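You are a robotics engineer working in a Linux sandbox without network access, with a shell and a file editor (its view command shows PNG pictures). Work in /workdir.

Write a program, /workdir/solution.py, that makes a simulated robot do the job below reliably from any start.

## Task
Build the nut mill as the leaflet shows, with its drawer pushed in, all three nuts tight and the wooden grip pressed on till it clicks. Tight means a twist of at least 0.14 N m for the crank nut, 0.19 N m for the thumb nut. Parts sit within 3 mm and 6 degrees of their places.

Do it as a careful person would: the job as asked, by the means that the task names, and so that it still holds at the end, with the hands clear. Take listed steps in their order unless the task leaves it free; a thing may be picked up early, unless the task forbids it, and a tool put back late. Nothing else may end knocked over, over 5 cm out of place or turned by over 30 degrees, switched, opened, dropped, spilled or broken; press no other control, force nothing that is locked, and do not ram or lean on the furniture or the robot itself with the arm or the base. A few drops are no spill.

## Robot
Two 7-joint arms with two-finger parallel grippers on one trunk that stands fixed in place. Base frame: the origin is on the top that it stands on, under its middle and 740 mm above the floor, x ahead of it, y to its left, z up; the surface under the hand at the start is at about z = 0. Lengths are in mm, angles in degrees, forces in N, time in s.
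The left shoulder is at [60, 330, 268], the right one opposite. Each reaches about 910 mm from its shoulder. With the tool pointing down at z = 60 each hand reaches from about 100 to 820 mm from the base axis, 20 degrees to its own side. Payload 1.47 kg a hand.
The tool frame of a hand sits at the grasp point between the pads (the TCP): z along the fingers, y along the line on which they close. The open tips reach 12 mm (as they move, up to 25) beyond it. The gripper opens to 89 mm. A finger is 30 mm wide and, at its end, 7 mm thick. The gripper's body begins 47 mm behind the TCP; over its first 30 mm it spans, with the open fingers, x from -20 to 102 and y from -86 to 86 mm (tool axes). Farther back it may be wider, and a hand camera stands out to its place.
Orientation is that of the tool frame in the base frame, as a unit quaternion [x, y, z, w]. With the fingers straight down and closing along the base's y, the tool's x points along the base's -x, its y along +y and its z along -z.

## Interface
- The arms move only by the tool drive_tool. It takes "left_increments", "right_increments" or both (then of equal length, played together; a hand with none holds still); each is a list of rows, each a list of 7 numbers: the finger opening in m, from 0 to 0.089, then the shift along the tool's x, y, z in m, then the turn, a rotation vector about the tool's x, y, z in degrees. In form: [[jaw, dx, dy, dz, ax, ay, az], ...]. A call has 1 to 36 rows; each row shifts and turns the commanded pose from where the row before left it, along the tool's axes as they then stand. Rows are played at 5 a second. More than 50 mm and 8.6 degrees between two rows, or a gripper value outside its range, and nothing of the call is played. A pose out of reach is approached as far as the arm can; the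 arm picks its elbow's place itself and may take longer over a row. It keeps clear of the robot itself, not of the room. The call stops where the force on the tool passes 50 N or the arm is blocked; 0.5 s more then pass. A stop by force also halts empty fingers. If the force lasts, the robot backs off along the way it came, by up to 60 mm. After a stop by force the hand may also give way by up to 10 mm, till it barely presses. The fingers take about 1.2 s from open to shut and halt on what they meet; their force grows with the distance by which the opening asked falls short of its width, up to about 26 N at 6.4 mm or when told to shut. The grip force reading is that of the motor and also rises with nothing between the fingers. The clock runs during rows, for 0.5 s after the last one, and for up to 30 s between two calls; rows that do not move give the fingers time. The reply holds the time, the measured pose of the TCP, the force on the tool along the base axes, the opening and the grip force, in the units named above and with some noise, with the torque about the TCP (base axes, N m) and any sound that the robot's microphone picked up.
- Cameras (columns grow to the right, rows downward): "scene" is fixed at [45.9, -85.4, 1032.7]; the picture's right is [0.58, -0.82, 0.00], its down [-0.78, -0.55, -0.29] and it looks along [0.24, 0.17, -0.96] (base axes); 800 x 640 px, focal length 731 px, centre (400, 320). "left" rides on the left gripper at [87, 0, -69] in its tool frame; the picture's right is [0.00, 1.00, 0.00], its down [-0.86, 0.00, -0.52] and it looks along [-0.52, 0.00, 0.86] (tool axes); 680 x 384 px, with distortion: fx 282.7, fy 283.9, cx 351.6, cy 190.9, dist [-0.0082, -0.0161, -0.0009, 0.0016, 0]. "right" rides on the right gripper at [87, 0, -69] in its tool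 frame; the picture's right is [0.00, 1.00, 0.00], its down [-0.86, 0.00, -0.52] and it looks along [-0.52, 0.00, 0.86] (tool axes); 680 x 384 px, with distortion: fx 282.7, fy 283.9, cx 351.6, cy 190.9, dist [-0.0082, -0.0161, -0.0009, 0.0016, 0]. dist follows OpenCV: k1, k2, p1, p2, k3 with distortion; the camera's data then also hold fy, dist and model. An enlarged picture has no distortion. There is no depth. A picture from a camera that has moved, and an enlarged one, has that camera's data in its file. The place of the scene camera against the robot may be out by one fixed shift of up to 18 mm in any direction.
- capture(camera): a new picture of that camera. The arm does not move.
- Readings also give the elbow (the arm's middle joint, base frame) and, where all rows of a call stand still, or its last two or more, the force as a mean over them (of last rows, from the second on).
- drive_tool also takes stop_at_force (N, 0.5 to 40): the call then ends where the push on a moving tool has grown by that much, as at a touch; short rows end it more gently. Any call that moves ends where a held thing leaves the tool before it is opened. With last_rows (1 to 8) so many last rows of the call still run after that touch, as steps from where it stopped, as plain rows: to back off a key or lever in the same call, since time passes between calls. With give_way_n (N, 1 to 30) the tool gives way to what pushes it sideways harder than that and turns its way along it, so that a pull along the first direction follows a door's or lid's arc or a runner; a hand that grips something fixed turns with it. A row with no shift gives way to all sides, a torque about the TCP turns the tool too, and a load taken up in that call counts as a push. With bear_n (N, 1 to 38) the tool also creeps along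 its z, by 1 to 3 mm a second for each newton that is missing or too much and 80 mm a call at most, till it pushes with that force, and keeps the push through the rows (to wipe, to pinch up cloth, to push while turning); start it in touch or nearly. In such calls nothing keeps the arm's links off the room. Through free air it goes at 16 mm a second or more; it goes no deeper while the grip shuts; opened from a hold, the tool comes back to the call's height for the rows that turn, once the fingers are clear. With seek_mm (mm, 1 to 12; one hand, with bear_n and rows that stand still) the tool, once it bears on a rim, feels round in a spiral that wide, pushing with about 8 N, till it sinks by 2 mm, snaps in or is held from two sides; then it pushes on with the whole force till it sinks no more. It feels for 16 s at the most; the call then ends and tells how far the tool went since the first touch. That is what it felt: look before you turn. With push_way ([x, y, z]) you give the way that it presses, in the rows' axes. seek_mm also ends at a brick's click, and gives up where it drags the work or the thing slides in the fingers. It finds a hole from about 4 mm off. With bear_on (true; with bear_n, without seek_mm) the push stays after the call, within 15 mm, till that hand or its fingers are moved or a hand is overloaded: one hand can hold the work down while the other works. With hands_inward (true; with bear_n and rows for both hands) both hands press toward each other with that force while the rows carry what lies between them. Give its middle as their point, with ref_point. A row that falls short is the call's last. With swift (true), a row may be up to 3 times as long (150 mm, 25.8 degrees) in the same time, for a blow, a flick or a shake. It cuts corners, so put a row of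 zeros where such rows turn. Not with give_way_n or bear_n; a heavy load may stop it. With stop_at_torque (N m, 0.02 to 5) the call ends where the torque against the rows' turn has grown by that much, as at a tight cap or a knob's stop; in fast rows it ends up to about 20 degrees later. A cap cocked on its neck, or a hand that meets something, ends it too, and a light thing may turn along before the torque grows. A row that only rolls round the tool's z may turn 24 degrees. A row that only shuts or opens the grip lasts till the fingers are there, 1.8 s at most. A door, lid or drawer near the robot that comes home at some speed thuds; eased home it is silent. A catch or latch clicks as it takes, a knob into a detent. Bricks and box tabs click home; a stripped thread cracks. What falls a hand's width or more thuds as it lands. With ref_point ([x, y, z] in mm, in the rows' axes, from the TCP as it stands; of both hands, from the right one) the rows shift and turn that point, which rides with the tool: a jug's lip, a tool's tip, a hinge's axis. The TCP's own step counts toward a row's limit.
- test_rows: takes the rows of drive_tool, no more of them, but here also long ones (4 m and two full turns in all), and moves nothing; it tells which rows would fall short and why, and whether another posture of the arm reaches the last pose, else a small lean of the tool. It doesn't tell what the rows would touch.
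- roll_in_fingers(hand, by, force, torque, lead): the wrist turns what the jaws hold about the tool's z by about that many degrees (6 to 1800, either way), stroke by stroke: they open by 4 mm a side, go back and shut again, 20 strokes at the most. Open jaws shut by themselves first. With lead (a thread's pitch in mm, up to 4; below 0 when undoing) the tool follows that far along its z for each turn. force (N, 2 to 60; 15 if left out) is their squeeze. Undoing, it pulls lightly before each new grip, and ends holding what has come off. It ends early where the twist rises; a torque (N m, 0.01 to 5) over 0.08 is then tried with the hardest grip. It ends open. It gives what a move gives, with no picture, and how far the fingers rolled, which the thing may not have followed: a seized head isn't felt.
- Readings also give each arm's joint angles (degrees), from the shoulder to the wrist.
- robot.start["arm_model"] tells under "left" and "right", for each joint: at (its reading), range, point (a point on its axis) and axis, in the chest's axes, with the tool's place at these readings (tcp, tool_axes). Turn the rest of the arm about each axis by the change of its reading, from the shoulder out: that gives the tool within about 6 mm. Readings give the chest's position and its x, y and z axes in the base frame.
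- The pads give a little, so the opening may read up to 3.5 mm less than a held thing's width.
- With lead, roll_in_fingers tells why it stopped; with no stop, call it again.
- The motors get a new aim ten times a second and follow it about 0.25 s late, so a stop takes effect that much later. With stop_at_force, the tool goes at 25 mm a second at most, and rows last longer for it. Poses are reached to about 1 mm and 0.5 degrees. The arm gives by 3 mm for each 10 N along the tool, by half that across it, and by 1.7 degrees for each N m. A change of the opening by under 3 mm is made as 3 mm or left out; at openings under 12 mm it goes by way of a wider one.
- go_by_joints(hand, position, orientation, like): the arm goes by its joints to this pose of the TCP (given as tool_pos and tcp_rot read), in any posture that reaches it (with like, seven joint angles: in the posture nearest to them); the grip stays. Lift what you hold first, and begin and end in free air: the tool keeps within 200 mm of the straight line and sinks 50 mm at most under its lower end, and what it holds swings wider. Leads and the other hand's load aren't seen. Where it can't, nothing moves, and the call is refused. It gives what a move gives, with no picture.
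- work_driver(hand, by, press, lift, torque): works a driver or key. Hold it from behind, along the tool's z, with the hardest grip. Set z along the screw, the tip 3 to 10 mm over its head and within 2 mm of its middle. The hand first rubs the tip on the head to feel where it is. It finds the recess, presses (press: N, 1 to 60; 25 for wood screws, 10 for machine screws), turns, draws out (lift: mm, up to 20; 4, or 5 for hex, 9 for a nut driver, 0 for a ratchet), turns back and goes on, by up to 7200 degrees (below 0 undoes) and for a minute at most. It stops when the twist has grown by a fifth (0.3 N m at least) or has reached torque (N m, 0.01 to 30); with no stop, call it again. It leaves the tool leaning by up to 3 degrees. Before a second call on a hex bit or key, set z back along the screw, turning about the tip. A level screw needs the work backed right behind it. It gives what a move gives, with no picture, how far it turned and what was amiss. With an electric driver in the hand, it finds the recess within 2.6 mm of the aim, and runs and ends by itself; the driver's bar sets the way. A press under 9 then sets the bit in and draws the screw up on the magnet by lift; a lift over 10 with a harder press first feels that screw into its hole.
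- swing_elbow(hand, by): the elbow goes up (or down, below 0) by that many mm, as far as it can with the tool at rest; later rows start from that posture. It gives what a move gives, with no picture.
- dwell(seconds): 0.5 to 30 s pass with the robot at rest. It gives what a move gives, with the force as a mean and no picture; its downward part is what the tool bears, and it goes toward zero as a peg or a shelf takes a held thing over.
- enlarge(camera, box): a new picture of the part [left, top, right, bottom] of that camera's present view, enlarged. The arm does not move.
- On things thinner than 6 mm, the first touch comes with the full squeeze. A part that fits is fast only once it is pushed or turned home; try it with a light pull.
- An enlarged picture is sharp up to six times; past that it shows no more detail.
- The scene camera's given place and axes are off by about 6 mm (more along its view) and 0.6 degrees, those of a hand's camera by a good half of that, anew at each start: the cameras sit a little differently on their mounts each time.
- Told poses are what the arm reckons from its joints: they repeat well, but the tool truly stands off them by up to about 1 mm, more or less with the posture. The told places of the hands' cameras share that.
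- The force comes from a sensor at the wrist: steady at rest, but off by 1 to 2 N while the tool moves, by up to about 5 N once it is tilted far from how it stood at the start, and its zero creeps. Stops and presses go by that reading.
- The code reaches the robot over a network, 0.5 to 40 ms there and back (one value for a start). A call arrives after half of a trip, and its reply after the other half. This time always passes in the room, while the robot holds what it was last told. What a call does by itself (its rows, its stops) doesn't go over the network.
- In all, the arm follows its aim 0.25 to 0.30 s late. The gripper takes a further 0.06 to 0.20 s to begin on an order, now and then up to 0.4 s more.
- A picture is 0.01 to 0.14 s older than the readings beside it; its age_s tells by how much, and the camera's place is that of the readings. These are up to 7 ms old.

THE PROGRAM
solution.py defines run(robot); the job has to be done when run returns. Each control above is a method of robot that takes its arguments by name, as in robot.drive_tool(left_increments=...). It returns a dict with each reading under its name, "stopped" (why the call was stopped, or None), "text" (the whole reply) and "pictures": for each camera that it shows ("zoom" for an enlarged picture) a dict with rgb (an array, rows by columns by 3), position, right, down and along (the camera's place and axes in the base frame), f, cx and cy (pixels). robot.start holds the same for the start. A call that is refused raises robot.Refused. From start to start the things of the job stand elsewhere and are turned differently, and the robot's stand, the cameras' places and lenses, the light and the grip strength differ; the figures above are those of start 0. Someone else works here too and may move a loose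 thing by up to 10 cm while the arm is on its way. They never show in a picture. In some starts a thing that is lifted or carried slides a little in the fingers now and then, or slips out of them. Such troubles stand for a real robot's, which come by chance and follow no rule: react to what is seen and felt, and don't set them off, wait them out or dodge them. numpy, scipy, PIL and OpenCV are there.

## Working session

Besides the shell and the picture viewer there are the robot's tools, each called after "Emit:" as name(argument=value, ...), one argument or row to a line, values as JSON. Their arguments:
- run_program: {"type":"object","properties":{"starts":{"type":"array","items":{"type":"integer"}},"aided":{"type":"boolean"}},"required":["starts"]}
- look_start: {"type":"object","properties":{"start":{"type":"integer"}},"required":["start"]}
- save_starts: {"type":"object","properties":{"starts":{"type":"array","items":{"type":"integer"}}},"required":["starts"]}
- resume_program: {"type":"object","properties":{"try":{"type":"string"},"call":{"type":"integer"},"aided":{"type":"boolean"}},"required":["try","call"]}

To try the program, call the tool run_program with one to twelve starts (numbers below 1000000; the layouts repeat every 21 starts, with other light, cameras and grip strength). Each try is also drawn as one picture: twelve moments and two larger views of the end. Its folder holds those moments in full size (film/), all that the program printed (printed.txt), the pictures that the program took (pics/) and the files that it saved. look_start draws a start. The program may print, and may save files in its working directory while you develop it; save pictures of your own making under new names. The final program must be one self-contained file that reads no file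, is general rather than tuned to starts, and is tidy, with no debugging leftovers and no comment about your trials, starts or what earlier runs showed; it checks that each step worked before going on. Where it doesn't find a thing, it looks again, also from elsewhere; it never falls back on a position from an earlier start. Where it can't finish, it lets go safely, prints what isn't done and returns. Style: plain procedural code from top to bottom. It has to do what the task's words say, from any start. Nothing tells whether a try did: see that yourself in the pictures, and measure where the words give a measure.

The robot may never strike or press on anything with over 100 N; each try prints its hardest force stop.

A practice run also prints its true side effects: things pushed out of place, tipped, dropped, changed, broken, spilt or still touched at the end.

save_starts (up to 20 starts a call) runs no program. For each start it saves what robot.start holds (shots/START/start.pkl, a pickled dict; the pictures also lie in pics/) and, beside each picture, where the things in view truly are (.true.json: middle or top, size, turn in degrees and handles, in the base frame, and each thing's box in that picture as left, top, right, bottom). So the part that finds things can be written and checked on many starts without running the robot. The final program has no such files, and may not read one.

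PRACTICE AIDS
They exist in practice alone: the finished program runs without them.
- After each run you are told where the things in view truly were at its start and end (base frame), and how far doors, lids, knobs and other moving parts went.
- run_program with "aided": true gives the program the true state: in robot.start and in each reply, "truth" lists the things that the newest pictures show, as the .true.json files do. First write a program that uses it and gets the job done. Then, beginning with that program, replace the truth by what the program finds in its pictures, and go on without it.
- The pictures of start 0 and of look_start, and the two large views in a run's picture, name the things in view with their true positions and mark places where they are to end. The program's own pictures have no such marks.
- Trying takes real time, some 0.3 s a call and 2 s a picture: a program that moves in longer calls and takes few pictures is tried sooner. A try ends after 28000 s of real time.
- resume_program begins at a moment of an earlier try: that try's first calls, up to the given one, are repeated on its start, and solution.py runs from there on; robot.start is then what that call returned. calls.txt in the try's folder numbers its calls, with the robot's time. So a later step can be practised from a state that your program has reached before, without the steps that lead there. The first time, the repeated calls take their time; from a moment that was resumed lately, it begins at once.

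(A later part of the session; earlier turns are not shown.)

```bash
cd /workdir; wc -l src/* dev/*.py
```

```text
     9 src/00_head.py
    73 src/10_geometry.py
   142 src/20_shapes.py
   131 src/25_parts.py
   145 src/30_fitting.py
    57 src/35_colours.py
   102 src/40_hands.py
    61 src/43_things.py
   200 src/45_routes.py
   158 src/50_looking.py
   227 src/55_finding.py
   114 src/58_survey.py
   223 src/60_handling.py
   178 src/70_siting.py
   408 src/80_steps.py
    13 dev/aid10.py
    34 dev/ba.py
    71 dev/base0.py
    17 dev/dims.py
    13 dev/ed.py
    20 dev/exp.py
    11 dev/hm.py
    26 dev/m2.py
    19 dev/meas.py
    15 dev/mont.py
    21 dev/ov.py
    65 dev/rig.py
    23 dev/sv.py
    30 dev/t2.py
    16 dev/t3.py
    13 dev/vw.py
  2635 total
```

```bash
cd /workdir; cat src/00_head* src/10_geometry* src/20_shapes* src/25_parts*
```

```text
"""Builds the nut mill."""

from functools import partial

import cv2
import numpy as np
from scipy.spatial.transform import Rotation


# ---------------------------------------------------------------------------------------------
# Poses (4 x 4 matrices; mm and degrees)
# ---------------------------------------------------------------------------------------------

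UP = np.array([0, 0, 1.0])


def wrap(angle):
    return (angle + 180) % 360 - 180


def spin(vector):
    """Rotation matrix of a rotation vector."""
    return cv2.Rodrigues(np.radians(np.asarray(vector, float)))[0]


def spin_of(matrix):
    """Rotation vector of a rotation matrix."""
    return Rotation.from_matrix(matrix).as_rotvec(degrees=True)


def pose_at(place=(0, 0, 0), axes=np.eye(3)):
    pose = np.eye(4)
    pose[:3, :3], pose[:3, 3] = axes, place
    return pose


def flat_pose(x, y, z=0, yaw=0):
    return pose_at((x, y, z), spin((0, 0, yaw)))


def turned(vector):
    return pose_at(axes=spin(vector))


def inverse(pose):
    return pose_at(-pose[:3, :3].T @ pose[:3, 3], pose[:3, :3].T)


def shifted(pose, shift):
    """The pose moved along the base's axes."""
    return pose_at(pose[:3, 3] + shift, pose[:3, :3])


def carry(pose, points):
    return np.asarray(points, float) @ pose[:3, :3].T + pose[:3, 3]


def bearing(vector):
    return np.degrees(np.arctan2(vector[1], vector[0]))


def angle_between(a, b):
    return np.degrees(np.arctan2(np.linalg.norm(np.cross(a, b)), np.dot(a, b)))


def shortest_turn(a, b):
    """Rotation vector that takes direction a to direction b."""
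    axis = np.cross(a, b)
    return axis / max(np.linalg.norm(axis), 1e-9) * angle_between(a, b)


def gap_between(a, b):
    """Level distance between the origins of two poses."""
    return np.linalg.norm(a[:2, 3] - b[:2, 3])


def tilt_of(pose):
    return angle_between(pose[:3, 2], UP)


def yaw_of(pose):
    return bearing(pose[:3, 0])
# ---------------------------------------------------------------------------------------------
# Shapes: solids that hide things, and edges (point, tangent) that show in pictures
# ---------------------------------------------------------------------------------------------

def rim(radius, z, x=0, y=0):
    a = np.linspace(0, 2 * np.pi, int(np.clip(radius * 4, 24, 90)), endpoint=False)
    c, s, o = np.cos(a), np.sin(a), np.zeros_like(a)
    return np.c_[x + radius * c, y + radius * s, z + o, -s, c, o]


def seam(a, b):
    a, b = np.array(a, float), np.array(b, float)
    length = np.linalg.norm(b - a)
    count = int(np.clip(length / 2, 5, 40))
    points = a + np.outer(np.linspace(0.08, 0.92, count), b - a)
    return np.c_[points, np.tile((b - a) / length, (count, 1))]


def frame(x0, x1, y0, y1, z):
    corners = [(x0, y0, z), (x1, y0, z), (x1, y1, z), (x0, y1, z)]
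    return np.vstack([seam(corners[i - 1], corners[i]) for i in range(4)])


def block(x0, x1, y0, y1, z0, z1):
    return {'low': np.array([x0, y0, z0], float), 'high': np.array([x1, y1, z1], float)}


def lathe(outer, inner=None, x=0, y=0, outline=True):
    """A turned solid; its profiles are (radius, z) from the foot up."""
    outer = np.array(outer, float)
    radius = outer[:, 0].max()
    solid = block(x - radius, x + radius, y - radius, y + radius, outer[0, 1], outer[-1, 1])
    inner = np.array([(-1, 0)] if inner is None else inner, float)
    return dict(solid, outer=outer, inner=inner, axis=np.array([x, y]), outline=outline)


def shape(solids, edges=()):
    return {'solids': solids, 'edges': np.vstack([np.zeros((0, 6)), *edges]),
            'low': np.min([s['low'] for s in solids], 0),
            'high': np.max([s['high'] for s in solids], 0)}


def buried(form, points, skin=0.2):
    """Which points lie deeper than skin inside the shape."""
    inside = np.zeros(len(points), bool)
    near = np.flatnonzero(((points > form['low'] + skin) & (points < form['high'] - skin)).all(1))
    for solid in form['solids']:
        p = points[near]
        hit = near[((p > solid['low'] + skin) & (p < solid['high'] - skin)).all(1)]
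        if 'outer' in solid:
            p = points[hit]
            r = np.linalg.norm(p[:, :2] - solid['axis'], axis=1)
            outer, inner = (np.interp(p[:, 2], solid[k][:, 1], solid[k][:, 0]) for k in ('outer', 'inner'))
            hit = hit[(r < outer - skin) & (r > inner + skin)]
        inside[hit] = True
    return inside


def hidden(points, eye, things, skin=0.2):
    """Which points any of the (shape, pose) pairs hides from the eye."""
    covered = np.zeros(len(points), bool)
    for form, pose in things:
        back = inverse(pose)
        start = carry(back, points)
        way = carry(back, eye) - start
        way[np.abs(way) < 1e-9] = 1e-9
        a, b = (form['low'] + min(skin, 0) - start) / way, (form['high'] - min(skin, 0) - start) / way
        enter, leave = np.minimum(a, b).max(1).clip(0), np.maximum(a, b).min(1).clip(max=1)
        rays = np.flatnonzero((leave > enter) & ~covered)
        steps = enter[rays, None] + (leave - enter)[rays, None] * np.linspace(0.08, 1, 28) ** 2
        probes = start[rays, None] + steps[..., None] * way[rays, None]
        covered[rays] = buried(form, probes.reshape(-1, 3), skin).reshape(steps.shape).any(1)
    return covered


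def outlines(form, eye):
    """Edges along which the turned solids curve away from an eye (in the shape's axes)."""
    edges = []
    for solid in form['solids']:
        if solid.get('outline'):
            across = eye[:2] - solid['axis']
            for (r0, z0), (r1, z1) in zip(solid['outer'], solid['outer'][1:]):
                if z1 - z0 > 2:
                    lean = (r0 + (r1 - r0) / (z1 - z0) * (eye[2] - z0)) / np.linalg.norm(across)
                    for side in (-1, 1) if abs(lean) < 0.95 else ():
                        a = np.radians(bearing(across)) + side * np.arccos(lean)
                        way = np.array([np.cos(a), np.sin(a)])
                        edges.append(seam([*solid['axis'] + r0 * way, z0], [*solid['axis'] + r1 * way, z1]))
    return edges


def distance_to(form, points):
    """How far each point lies outside the shape (below zero: inside); hollows count as filled."""
    nearest = np.full(len(points), np.inf)
    for solid in form['solids']:
        beyond = np.maximum(solid['low'] - points, points - solid['high'])
        if 'outer' in solid:
            radius = np.interp(points[:, 2], solid['outer'][:, 1], solid['outer'][:, 0])
            beyond = np.c_[np.linalg.norm(points[:, :2] - solid['axis'], axis=1) - radius, beyond[:, 2]]
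        nearest = np.minimum(nearest, np.linalg.norm(beyond.clip(0), axis=1) + beyond.max(1).clip(max=0))
    return nearest


def spread(low, high, step):
    return np.linspace(low, high, int(np.ceil((high - low) / step)) + 1)


def surface(form):
    """Points all over the shape's surface."""
    if 'surface' not in form:
        points = []
        for solid in form['solids']:
            if 'outer' in solid:
                for z in spread(solid['low'][2], solid['high'][2], 4):
                    points.append(rim(np.interp(z, *solid['outer'].T[::-1]), z, *solid['axis'])[::2, :3])
            else:
                grid = np.stack(np.meshgrid(*map(spread, solid['low'], solid['high'], (6, 6, 6))), -1).reshape(-1, 3)
                points.append(grid[((grid == solid['low']) | (grid == solid['high'])).any(1)])
        form['surface'] = np.vstack(points)
    return form['surface']


def corners(form, pose, margin=0):
    low, high = form['low'] - margin, form['high'] + margin
    return carry(pose, [(x, y, z) for x in (low[0], high[0]) for y in (low[1], high[1]) for z in (low[2], high[2])])


def extent(form, pose):
    """The least and the greatest coordinates that the shape reaches."""
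    low, high = (np.array([solid[key] for solid in form['solids']]) for key in ('low', 'high'))
    middles, halves = carry(pose, (low + high) / 2), (high - low) / 2 @ np.abs(pose[:3, :3]).T
    return (middles - halves).min(0), (middles + halves).max(0)


def middle_of(form, pose):
    return carry(pose, (form['low'] + form['high']) / 2)


def resting(form, axes, place=(0, 0, 0)):
    """The pose with those axes that has the shape's middle over the place and its underside level with it."""
    pose = pose_at(axes=axes)
    return shifted(pose, np.subtract(place, (*middle_of(form, pose)[:2], carry(pose, surface(form))[:, 2].min())))
# ---------------------------------------------------------------------------------------------
# The mill's parts. Each has its origin under its middle, with z up as it is built in.
# ---------------------------------------------------------------------------------------------

POST_X = 58
CRANK_THROW = 76
PARTS = ('drawer', 'ring', 'shaft', 'hopper', 'spacer 1', 'spacer 2', 'bar', 'thumb nut 1', 'thumb nut 2',
         'bush', 'collar', 'crank', 'crank nut', 'grip')
ROUND = ('ring', 'hopper', 'spacer', 'thumb nut', 'bush', 'collar', 'crank nut', 'grip')
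TWO_FACED = ('spacer', 'bush', 'collar', 'bar')
ON_BOARD = {'bar': flat_pose(0, -3, 18), 'shaft': flat_pose(0, 42.3, 11)}


def kind_of(name):
    return name.rstrip(' 12')


def shape_of(name):
    return SHAPES[kind_of(name)]


def uprights(x0, x1, y0, y1, z0, z1):
    return np.vstack([seam((x, y, z0), (x, y, z1)) for x in (x0, x1) for y in (y0, y1)])


def box_edges(x0, x1, y0, y1, z0, z1):
    return np.vstack([frame(x0, x1, y0, y1, z0), frame(x0, x1, y0, y1, z1), uprights(x0, x1, y0, y1, z0, z1)])


def body_shape():
    """The posts stand along x; the drawer's slot opens toward -y."""
    solids = [block(-80, 80, -65.2, 65.2, 0, 6), block(-76, 76, -61, 61, 6, 9), block(-71.8, 71.8, -56.8, 56.8, 52, 63),
              block(-70, -29, -54, 54, 9, 52), block(29, 70, -54, 54, 9, 52), block(-30, 30, 34, 54, 9, 52),
              lathe([(30, 63), (30, 69.6)], [(25.7, 63), (25.7, 69.6)], outline=False)]
    edges = [frame(-80, 80, -65.2, 65.2, 6), frame(-71.8, 71.8, -56.8, 56.8, 63), rim(30, 69.6), rim(25.7, 69.6),
             rim(9.3, 63.5), rim(5.3, 63.5), rim(16.7, 63.5)]
    for x in (-POST_X, POST_X):
        solids.append(lathe([(4, 63), (4, 144.6), (3, 145.8)], x=x))
        edges.append(rim(3, 145.8, x))
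    return shape(solids, edges)


def drawer_shape():
    """The knob is at -y."""
    solids = [block(-27.3, 27.3, -33.7, 53.3, 0, 3), block(-27.3, 27.3, -33.7, -29, 0, 37),
              block(-27.3, 27.3, 49.4, 53.3, 0, 37), block(-27.3, -23.5, -33.7, 53.3, 0, 37),
              block(23.5, 27.3, -33.7, 53.3, 0, 37), block(-5.5, 5.5, -53.3, -41, 14.5, 25.5)]
    knob = [rim(7.8, y)[:, [0, 2, 1, 3, 5, 4]] + [0, 0, 20, 0, 0, 0] for y in (-52, -43.5)]
    knob += [seam((x, -52, 20), (x, -43.5, 20)) for x in (-7.8, 7.8)]
    return shape(solids, [box_edges(-27.3, 27.3, -33.7, 53.3, 0, 37), frame(-23.5, 23.5, -29, 49.4, 37), *knob])


def sleeve_shape(radius, height, bore, chamfer):
    body = lathe([(radius, 0), (radius, height)], [(bore, 0), (bore, height)])
    return shape([body], [rim(r, z) for r in (radius - chamfer, bore + 0.7) for z in (0, height)])


def nut_shape(radius):
    body = lathe([(radius - 0.25, 0), (radius - 0.25, 16), (radius - 2, 18)])
    return shape([body], [rim(radius - 2, 18), rim(radius - 0.25, 16), rim(radius - 0.25, 0), rim(4.5, 0)])


def ring_shape():
    body = lathe([(24, 0), (24, 23), (22.9, 24)], [(15.5, 0), (20.4, 24)])
    return shape([body], [rim(22.9, 24), rim(20.4, 24), rim(24, 23), rim(15.5, 0), rim(24, 0)])


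def hopper_shape():
    body = lathe([(26.3, 0), (26.3, 12), (42.3, 52)], [(24.3, 0), (24.3, 12), (40.7, 52)])
    return shape([body], [rim(42.3, 52), rim(40.7, 52), rim(24.3, 0), rim(26.3, 0)])


def shaft_shape():
    """The sides of its square face along x and y."""
    solids = [lathe([(4, 0), (4, 9)]), lathe([(14.5, 9), (6, 31.3)]), lathe([(5, 31.3), (5, 103.6)]),
              block(-3.3, 3.3, -3.3, 3.3, 103.6, 111), lathe([(3, 111), (3, 122.2), (2, 123.5)])]
    return shape(solids, [rim(14.5, 9), rim(6, 31.3), rim(5, 103.6), rim(2, 123.5),
                          frame(-3.3, 3.3, -3.3, 3.3, 111), uprights(-3.4, 3.4, -3.4, 3.4, 103.6, 111)])


def tip_shape():
    """The shaft's upper end, in the shaft's axes."""
    whole = shaft_shape()
    return shape([lathe([(5, 96), (5, 103.6)]), *whole['solids'][3:]], [whole['edges'][whole['edges'][:, 2] > 96]])


def bar_shape():
    holes = [rim(r, z, x) for r, x in ((4.6, -POST_X), (5.6, 0), (4.6, POST_X)) for z in (0, 9.7)]
    return shape([block(-71, 71, -12, 12, 0, 9.7)], [box_edges(-71, 71, -12, 12, 0, 9.7), *holes])


def crank_shape():
    """The origin is under the square hole; the pin is at +x."""
    solids = [block(-11, 86, -10, 10, 0, 9.5), lathe([(4, 9.5), (4, 31), (3, 32)], x=CRANK_THROW)]
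    holes = [frame(-3.8, 3.8, -3.8, 3.8, z) for z in (0, 9.5)]
    return shape(solids, [box_edges(-10.8, 85.8, -9.85, 9.85, 0, 9.5), *holes, rim(3, 32, CRANK_THROW)])


def grip_shape():
    body = lathe([(8, 0), (8.9, 8), (12, 17), (13, 27), (12, 34.3), (8, 40)])
    return shape([body], [rim(8, 0), rim(8, 40), rim(4.5, 0)])


def board_shape():
    """The bar lies along x on the rails; the shaft stands at +y."""
    solids, edges = [block(-90, 90, -62, 62, 0, 7.5)], [box_edges(-90, 90, -62, 62, 0, 7.5)]
    for x in (-30, 30):
        solids.append(block(x - 5, x + 5, -59.5, 16, 7.5, 18))
        edges.append(frame(x - 4.8, x + 4.8, -59.5, 16, 18))
    return shape(solids, edges)


def leaflet_shape():
    """A tent with its ridge along y and its print toward -x."""
    steps = [block(z / 3 - 90, 90 - z / 3, -209, 209, 0, z) for z in range(20, 270, 40)]
    foot, ridge = np.array([(-91, -210, 0), (-91, 210, 0)]), np.array([(0, -210, 270), (0, 210, 270)])
    form = shape(steps, [seam(*foot), seam(foot[0], ridge[0]), seam(foot[1], ridge[1])])
    form['surface'] = np.array([(x, y, 270 - abs(x) * 270 / 91) for x in spread(-91, 91, 2.6) for y in spread(-210, 210, 8)])
    return form


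SHAPES = {
    'body': body_shape(), 'drawer': drawer_shape(), 'ring': ring_shape(), 'shaft': shaft_shape(),
    'hopper': hopper_shape(), 'spacer': sleeve_shape(10, 60, 4.5, 0), 'bar': bar_shape(),
    'thumb nut': nut_shape(13), 'bush': sleeve_shape(12, 10, 5.5, 0.5), 'collar': sleeve_shape(13.8, 15, 5.5, 0.3),
    'crank': crank_shape(), 'crank nut': nut_shape(11), 'grip': grip_shape(), 'board': board_shape(),
    'leaflet': leaflet_shape(), 'arm base': shape([lathe([(65, 0), (65, 10), (48, 12), (48, 150), (62, 200), (62, 300)])]),
    'tip': tip_shape(),
    'post': shape([lathe([(4, 134), (4, 144.6), (3, 145.8)])], [rim(3, 145.8)]),
    'mast': shape([lathe([(53, 0), (53, 90)]), lathe([(34, 90), (34, 700)], x=-12)]),
}
```

```bash
cd /workdir; cat src/30_fitting* src/35_colours* src/40_hands* src/43_things*
```

```text
# ---------------------------------------------------------------------------------------------
# Fitting shapes to pictures
# ---------------------------------------------------------------------------------------------

def project(view, points):
    """Pixels and depths of points."""
    q = (np.asarray(points, float) - view['pose'][:3, 3]) @ view['pose'][:3, :3]
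    depth = np.maximum(q[..., 2], 1e-3)
    return view['centre'] + view['f'] * q[..., :2] / depth[..., None], depth


def onto_level(view, pixels, z=0):
    """Where the rays of pixels meet the level z."""
    flat = (np.asarray(pixels, float) - view['centre']) / view['f']
    rays = np.concatenate([flat, np.ones_like(flat[..., :1])], -1) @ view['pose'][:3, :3].T
    eye = view['pose'][:3, 3]
    return eye + rays * (z - eye[2]) / np.minimum(rays[..., 2:], -1e-3)


def in_picture(view, pixels, border=2):
    size = np.array(view['rgb'].shape[1::-1])
    return ((pixels >= border) & (pixels <= size - 1 - border)).all(-1)


def sample(image, pixels):
    """Image values at an array (rows by columns by 2) of pixels."""
    grid = np.ascontiguousarray(pixels, np.float32)
    return cv2.remap(image, grid, None, cv2.INTER_LINEAR, borderMode=cv2.BORDER_REPLICATE)


def cropped(view, points):
    """The part of the view that holds the points."""
    pixels, size = project(view, points)[0], np.array(view['rgb'].shape[1::-1])
    (x0, y0), (x1, y1) = (pixels.min(0) - 12).clip(0, size - 9).astype(int), (pixels.max(0) + 12).clip(9, size).astype(int)
    return dict(view, rgb=view['rgb'][y0:y1, x0:x1], centre=view['centre'] - (x0, y0), slopes={}, colours=None)


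def slopes(view, blur):
    """The picture's colour gradient as a tensor (xx, xy, yy), in contrast per edge."""
    blur = 2 ** (round(2 * np.log2(max(blur, 1))) / 2)
    if blur not in view['slopes']:
        tone = cv2.GaussianBlur(np.sqrt(view['rgb'] / view['light'] + 0.01).astype(np.float32), (0, 0), blur)
        tone = 2.5 * tone - 1.5 * tone.mean(2, keepdims=True)
        gx, gy = (cv2.Scharr(tone, -1, *d) * np.float32(2.5 * blur / 32) for d in ((1, 0), (0, 1)))
        view['slopes'][blur] = np.dstack([(gx * gx).mean(2), (gx * gy).mean(2), (gy * gy).mean(2)])
    return view['slopes'][blur]


def edge_strength(view, pixels, normals, blur):
    """Contrast across edges, from 0 to 1; pixels has a row for each normal."""
    xx, xy, yy = np.moveaxis(sample(slopes(view, blur), pixels), -1, 0)
    nx, ny = normals[:, :1], normals[:, 1:]
    across = (xx * nx * nx + 2 * xy * nx * ny + yy * ny * ny).clip(0)
    return (np.sqrt(across) - 1.5 * np.sqrt((xx + yy - across).clip(0))).clip(0)


def visible_edges(form, pose, view, others=()):
    """The shape's edge points that the view shows, with their pixels, normals and depths."""
    eye = view['pose'][:3, 3]
    members = [(form, pose)] + [(part, pose @ seat) for part, seat in form.get('fitted', ())]
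    edges = [(np.vstack([part['edges'], *outlines(part, carry(inverse(at), eye))]), at) for part, at in members]
    points = np.vstack([carry(at, some[:, :3]) for some, at in edges])
    tangents = np.vstack([some[:, 3:] @ at[:3, :3].T for some, at in edges])
    pixels, depth = project(view, points)
    along = (project(view, points + 0.1 * tangents)[0] - pixels) * depth[:, None] / view['f']
    length = np.linalg.norm(along, axis=1)
    keep = in_picture(view, pixels, 4) & (length > 0.02) & (depth > 20)
    keep[keep] = ~hidden(points[keep], eye, [*members, *others])
    keep[keep] = ~hidden(points[keep], eye, view['screens'], -1.5)
    return points[keep], pixels[keep], along[keep, ::-1] * [1, -1] / length[keep, None], depth[keep]


def edge_misses(form, pose, view, span, others=()):
    """For each edge point: itself, the way in space across it, the picture's offset, a weight, a pixel's size."""
    points, pixels, normals, depth = visible_edges(form, pose, view, others)
    if len(points) < 3:
        return np.zeros((0, 3)), np.zeros((0, 3)), *np.zeros((3, 0))
    scale = view['f'] / depth
    span = max(span, 2 / np.median(scale))
    steps = np.linspace(-1.5 * span, 1.5 * span, 37)
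    probes = pixels[:, None] + steps[:, None] * (normals * scale[:, None])[:, None]
    strength = edge_strength(view, probes, normals, span * np.median(scale) / 8)
    left, mid, right = strength[:, :-2], strength[:, 1:-1], strength[:, 2:]
    worth = ((mid > left) & (mid >= right)) * mid / (mid + 0.06) * np.exp(-(steps[1:-1] / span) ** 2)
    pick = np.arange(len(points)), worth.argmax(1)
    bend = np.minimum(left[pick] - 2 * mid[pick] + right[pick], -1e-9)
    offset = steps[1:-1][pick[1]] + (steps[1] - steps[0]) * ((left[pick] - right[pick]) / (2 * bend)).clip(-1, 1)
    slant = (normals * (pixels - view['centre'])).sum(1) / view['f']
    weight = (worth[pick] > 0) * mid[pick] ** 2 / (mid[pick] ** 2 + 0.03 ** 2)
    return points, np.c_[normals, -slant] @ view['pose'][:3, :3].T, offset, weight, 1 / scale


def fit(form, pose, views, play, spans=(2, 1, 0.6, 0.4, 0.3), others=()):
    """Draws the shape onto the pictures' edges.

    play tells how far it may shift along and turn about the base's axes (six standard deviations).
    Gives the pose and the share of its edges that the pictures bear out.
    """
    play, moved, match = np.maximum(play, 1e-4), np.zeros(6), 0.0
    for span in spans:
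        points, ways, offset, weight, pixel = map(np.concatenate, zip(*(
            edge_misses(form, pose, view, span, others) for view in views)))
        if len(points) < 12:
            return pose, 0.0
        rates = np.c_[ways, np.radians(np.cross(points - pose[:3, 3], ways))]
        step, miss = robust_step(rates, offset, weight, max(span, np.median(pixel)), play, moved)
        moved += step
        pose = pose_at(pose[:3, 3] + step[:3], spin(step[3:]) @ pose[:3, :3])
        match = np.mean(weight * np.exp(-(miss / np.hypot(0.3, 0.7 * pixel)) ** 2))
    return pose, match


def robust_step(rates, offset, weight, span, play, moved):
    """Least squares that discounts stray edges and leans on the play; gives the step and what is left."""
    step = np.zeros(len(play))
    for width in (span, span / 2, span / 3, span / 3):
        trust = weight / (1 + ((offset - rates @ step) / width) ** 2) ** 2 * 300 / len(offset)
        step = np.linalg.solve(rates.T @ (trust[:, None] * rates) + np.diag(play ** -2.0),
                               rates.T @ (trust * offset) - moved / play ** 2)
    return step, offset - rates @ step


def sweep(form, poses, views, shifts, grain, others=()):
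    """The best of the poses, each tried at all the shifts (about grain apart), and its score."""
    best, found = -1.0, poses[0]
    for pose in poses:
        total, count = np.zeros(len(shifts)), 8
        for view in views:
            points, _, normals, depth = visible_edges(form, pose, view, others)
            if len(points) > 8:
                some = slice(None, None, len(points) // 200 + 1)
                pixels = project(view, points[some, None] + shifts)[0]
                strength = edge_strength(view, pixels, normals[some], 0.6 * grain * view['f'] / np.median(depth))
                total += (strength / (strength + 0.06) * in_picture(view, pixels)).sum(0)
                count += len(pixels)
        if total.max() / count > best:
            best, found = total.max() / count, shifted(pose, shifts[total.argmax()])
    return found, best


def level_grid(reach, grain):
    steps = np.arange(-round(reach / grain), round(reach / grain) + 1) * grain
    return np.array([(x, y, 0) for x in steps for y in steps if np.hypot(x, y) <= reach + grain / 2], float)


# ---------------------------------------------------------------------------------------------
# Colours
# ---------------------------------------------------------------------------------------------

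TABLE, PALE, GREEN, RED, WOOD, BRASS, DARK = range(7)
TABLE_RGB = np.array([0.65, 0.82, 0.97])
# Red and blue over green, as logarithms, for all colours but the last.
HUES = np.array([(-0.22, 0.16), (0, 0), (-0.4, -0.17), (0.8, -0.05), (0.3, -0.35), (0.15, -0.8)], np.float32)
COLOUR_OF = {'body': GREEN, 'drawer': WOOD, 'ring': DARK, 'shaft': DARK, 'hopper': BRASS, 'spacer': DARK,
             'bar': GREEN, 'thumb nut': BRASS, 'bush': PALE, 'collar': PALE, 'crank': RED, 'crank nut': DARK,
             'grip': WOOD, 'board': WOOD, 'leaflet': PALE}


def light_in(rgb):
    """What white looks like in a picture, told from the blue table in it."""
    tones = np.log(cv2.blur(rgb, (5, 5))[::4, ::4].reshape(-1, 3) + 1.0)
    tones = tones[tones[:, 1] > 3.4]
    hues = tones - tones[:, 1:2]
    table = hues[:, 2] > np.percentile(hues[:, 2], 88)
    for _ in range(4):
        table = np.linalg.norm(hues - np.median(hues[table], 0), axis=1) < 0.08
    return (np.exp(np.median(tones[table], 0)) / TABLE_RGB).astype(np.float32)


def colours(view):
    """The colour of each pixel."""
    if view.get('colours') is None:
        red, green, blue = np.moveaxis(np.log(cv2.GaussianBlur(view['rgb'] / view['light'], (0, 0), 0.7) + 0.03), -1, 0)
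        nearest = np.argmin([(red - green - u) ** 2 + (blue - green - v) ** 2 for u, v in HUES], 0)
        dark = (green < -0.85) & (nearest <= PALE) | (green < -2.3)
        view['colours'] = np.where(dark, DARK, nearest).astype(np.uint8)
    return view['colours']


def silhouette(view, things, margin=0):
    """The pixels that the (shape, pose) pairs cover, grown by a margin."""
    mask = np.zeros(view['rgb'].shape[:2], np.uint8)
    for form, pose in things:
        for solid in form['solids']:
            if 'outer' in solid:
                points = np.vstack([rim(r + margin, z + dz, *solid['axis'])[::3, :3]
                                    for r, z in solid['outer'] for dz in (-margin, margin)])
                points = carry(pose, points)
            else:
                points = corners(solid, pose, margin)
            pixels, depth = project(view, points)
            if (depth > 5).sum() > 2:
                cv2.fillConvexPoly(mask, cv2.convexHull(pixels[depth > 5].round().astype(np.int32)), 1)
    return mask > 0


def pick_out(view, image, points, outside):
    """The image's pixels at the points; those that the view misses get the outside value."""
    pixels, depth = project(view, points)
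    inside = in_picture(view, pixels, 0) & (depth > 20)
    columns, rows = np.moveaxis(np.where(inside[..., None], pixels + 0.5, 0).astype(int), -1, 0)
    return np.where(inside, image[rows, columns], outside)
# ---------------------------------------------------------------------------------------------
# The hands
# ---------------------------------------------------------------------------------------------

HANDS = ('left', 'right')
WIDEST = 89


def call(work, control, **arguments):
    reply = getattr(work['robot'], control)(**arguments)
    if 'left_tool_pos' in reply:
        work['readings'] = reply
    work['heard'] += ' '.join(line for line in reply['text'].splitlines() if line.startswith('heard'))
    return reply


def tool_pose(work, hand):
    readings = work['readings']
    return pose_at(readings[hand + '_tool_pos'], Rotation.from_quat(readings[hand + '_tcp_rot']).as_matrix())


def tool_axes(heading, pitch=0):
    """Fingers down, with the camera toward the heading; the pitch leans the wrist away from it."""
    return spin((0, 0, heading)) @ np.diag([1, -1, -1]) @ spin((0, pitch, 0))


def finger_reach(opening):
    """How far the finger tips stand beyond the grasp point."""
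    return np.interp(opening, (0, 30, 45, 60, 76, 89), (25, 24.7, 23.6, 21.5, 17.5, 12))


def finger_blocks(opening):
    tip, pad, bulge = finger_reach(opening), opening / 2, 57 + opening / 3
    solids = []
    for half, thick, z0, z1 in ((15.5, 7.5, tip - 10, tip), (16, 12, tip - 41, tip - 10),
                                (14, 30, tip - 56, tip - 41), (14, bulge - pad, -90, tip - 56)):
        solids += [block(-half, half, pad, pad + thick, z0, z1), block(-half, half, -pad - thick, -pad, z0, z1)]
    return solids


def hand_shape(opening):
    body = [block(-25, 25, -52, 52, -80, -47), block(-38, 38, -52, 52, -150, -80), block(-57, -30, -16, 16, -122, -78)]
    camera = [block(70, 108, -16, 16, -102, -63), block(30, 95, -12, 12, -132, -90)]
    return shape(finger_blocks(opening) + body + camera + [lathe([(46, -295), (46, -150)])])


def between(start, end, step, turn=8):
    """Poses along the straight way to the end, at most step and turn apart."""
    shift, twist = end[:3, 3] - start[:3, 3], spin_of(start[:3, :3].T @ end[:3, :3])
    count = int(max(np.linalg.norm(shift) / step, np.linalg.norm(twist) / turn)) + 1
    return [pose_at(start[:3, 3] + shift * t, start[:3, :3] @ spin(twist * t)) for t in np.arange(1, count + 1) / count]


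def rows_through(work, hand, poses):
    rows, at = [], tool_pose(work, hand)
    for pose in poses:
        change, at = inverse(at) @ pose, pose
        rows.append([work['jaw'][hand] / 1000, *(change[:3, 3] / 1000).tolist(), *spin_of(change[:3, :3]).tolist()])
    return rows


def drive(work, hand, poses, **options):
    """Takes the tool through the poses; tells why it stopped early, if it did."""
    rows = rows_through(work, hand, poses)
    for first in range(0, len(rows), 36):
        reply = call(work, 'drive_tool', **{hand + '_increments': rows[first:first + 36]}, **options)
        if reply['stopped']:
            return reply['stopped']
    return None


def go_straight(work, hand, pose, step=20, **options):
    return drive(work, hand, between(tool_pose(work, hand), pose, step) + [pose], **options)


def settle(work, hand, pose, within=0.25):
    """Corrects what the arm has fallen short of the pose in free air."""
    for _ in range(5):
        miss = inverse(tool_pose(work, hand)) @ pose
        if np.linalg.norm(miss[:3, 3]) < within and np.linalg.norm(spin_of(miss[:3, :3])) < 1.5 * within:
            break
        go_straight(work, hand, pose)


def set_jaw(work, hand, opening):
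    work['jaw'][hand] = float(np.clip(opening, 0, WIDEST))
    drive(work, hand, [tool_pose(work, hand)] * 2)


def opening_of(work, hand):
    return work['readings'][hand + '_opening']


def push_to(work, hand, pose, force):
    """Goes straight to the pose, or till it feels that force; gives how far short it ends."""
    way = pose[:3, 3] - tool_pose(work, hand)[:3, 3]
    go_straight(work, hand, pose, 4.5, stop_at_force=force)
    return (pose[:3, 3] - tool_pose(work, hand)[:3, 3]) @ way / max(np.linalg.norm(way), 0.1)


def rise(work, hand, height):
    go_straight(work, hand, shifted(tool_pose(work, hand), height * UP), 12)
# ---------------------------------------------------------------------------------------------
# What is known of the things: each stands at a pose, sits on another, or is in a hand
# ---------------------------------------------------------------------------------------------

def pose_of(work, name):
    thing = work['things'][name]
    if 'hand' in thing:
        return tool_pose(work, thing['hand']) @ thing['in hand']
    return pose_of(work, thing['on']) @ thing['seat'] if 'on' in thing else thing['pose']


def note_pose(work, name, pose, doubt=0):
    parent = work['things'].get(name, {}).get('on')
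    place = {'on': parent, 'seat': inverse(pose_of(work, parent)) @ pose} if parent else {'pose': pose}
    work['things'][name] = dict(place, doubt=doubt)


def riders(work, name):
    return [other for other, thing in work['things'].items() if thing.get('on') == name]


def built(work, name):
    return name in riders(work, 'body')


def loose_parts(work):
    return [name for name in PARTS if 'pose' in work['things'].get(name, {})]


def held_by(work, hand):
    return next((name for name, thing in work['things'].items() if thing.get('hand') == hand), None)


def hold_on(work, name):
    """The pose of the tool in the axes of the part that it holds."""
    return inverse(work['things'][name]['in hand'])


def form_of(work, name):
    """A thing's shape, together with the parts that sit on it."""
    return dict(shape_of(name), fitted=[(shape_of(other), work['things'][other]['seat']) for other in riders(work, name)])


def things_near(work, place, name):
    """The shapes and poses of the things that may hide some of the named one at that place."""
    return [(shape_of(other), pose_of(work, other)) for other in work['things'] if other not in (name, *riders(work, name))
            and distance_to(shape_of(other), carry(inverse(pose_of(work, other)), [place]))[0] < 130]


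def neighbours(work, name):
    return things_near(work, pose_of(work, name)[:3, 3], name)


def obstacles(work, leave_out=()):
    """Points (x, y, z, doubt) on everything that stands on the table."""
    points = [work['clutter']]
    for name, thing in work['things'].items():
        if name not in leave_out and 'hand' not in thing:
            skin = carry(pose_of(work, name), surface(shape_of(name)))
            points.append(np.c_[skin, np.full(len(skin), thing['doubt'])])
    return np.vstack(points)
```

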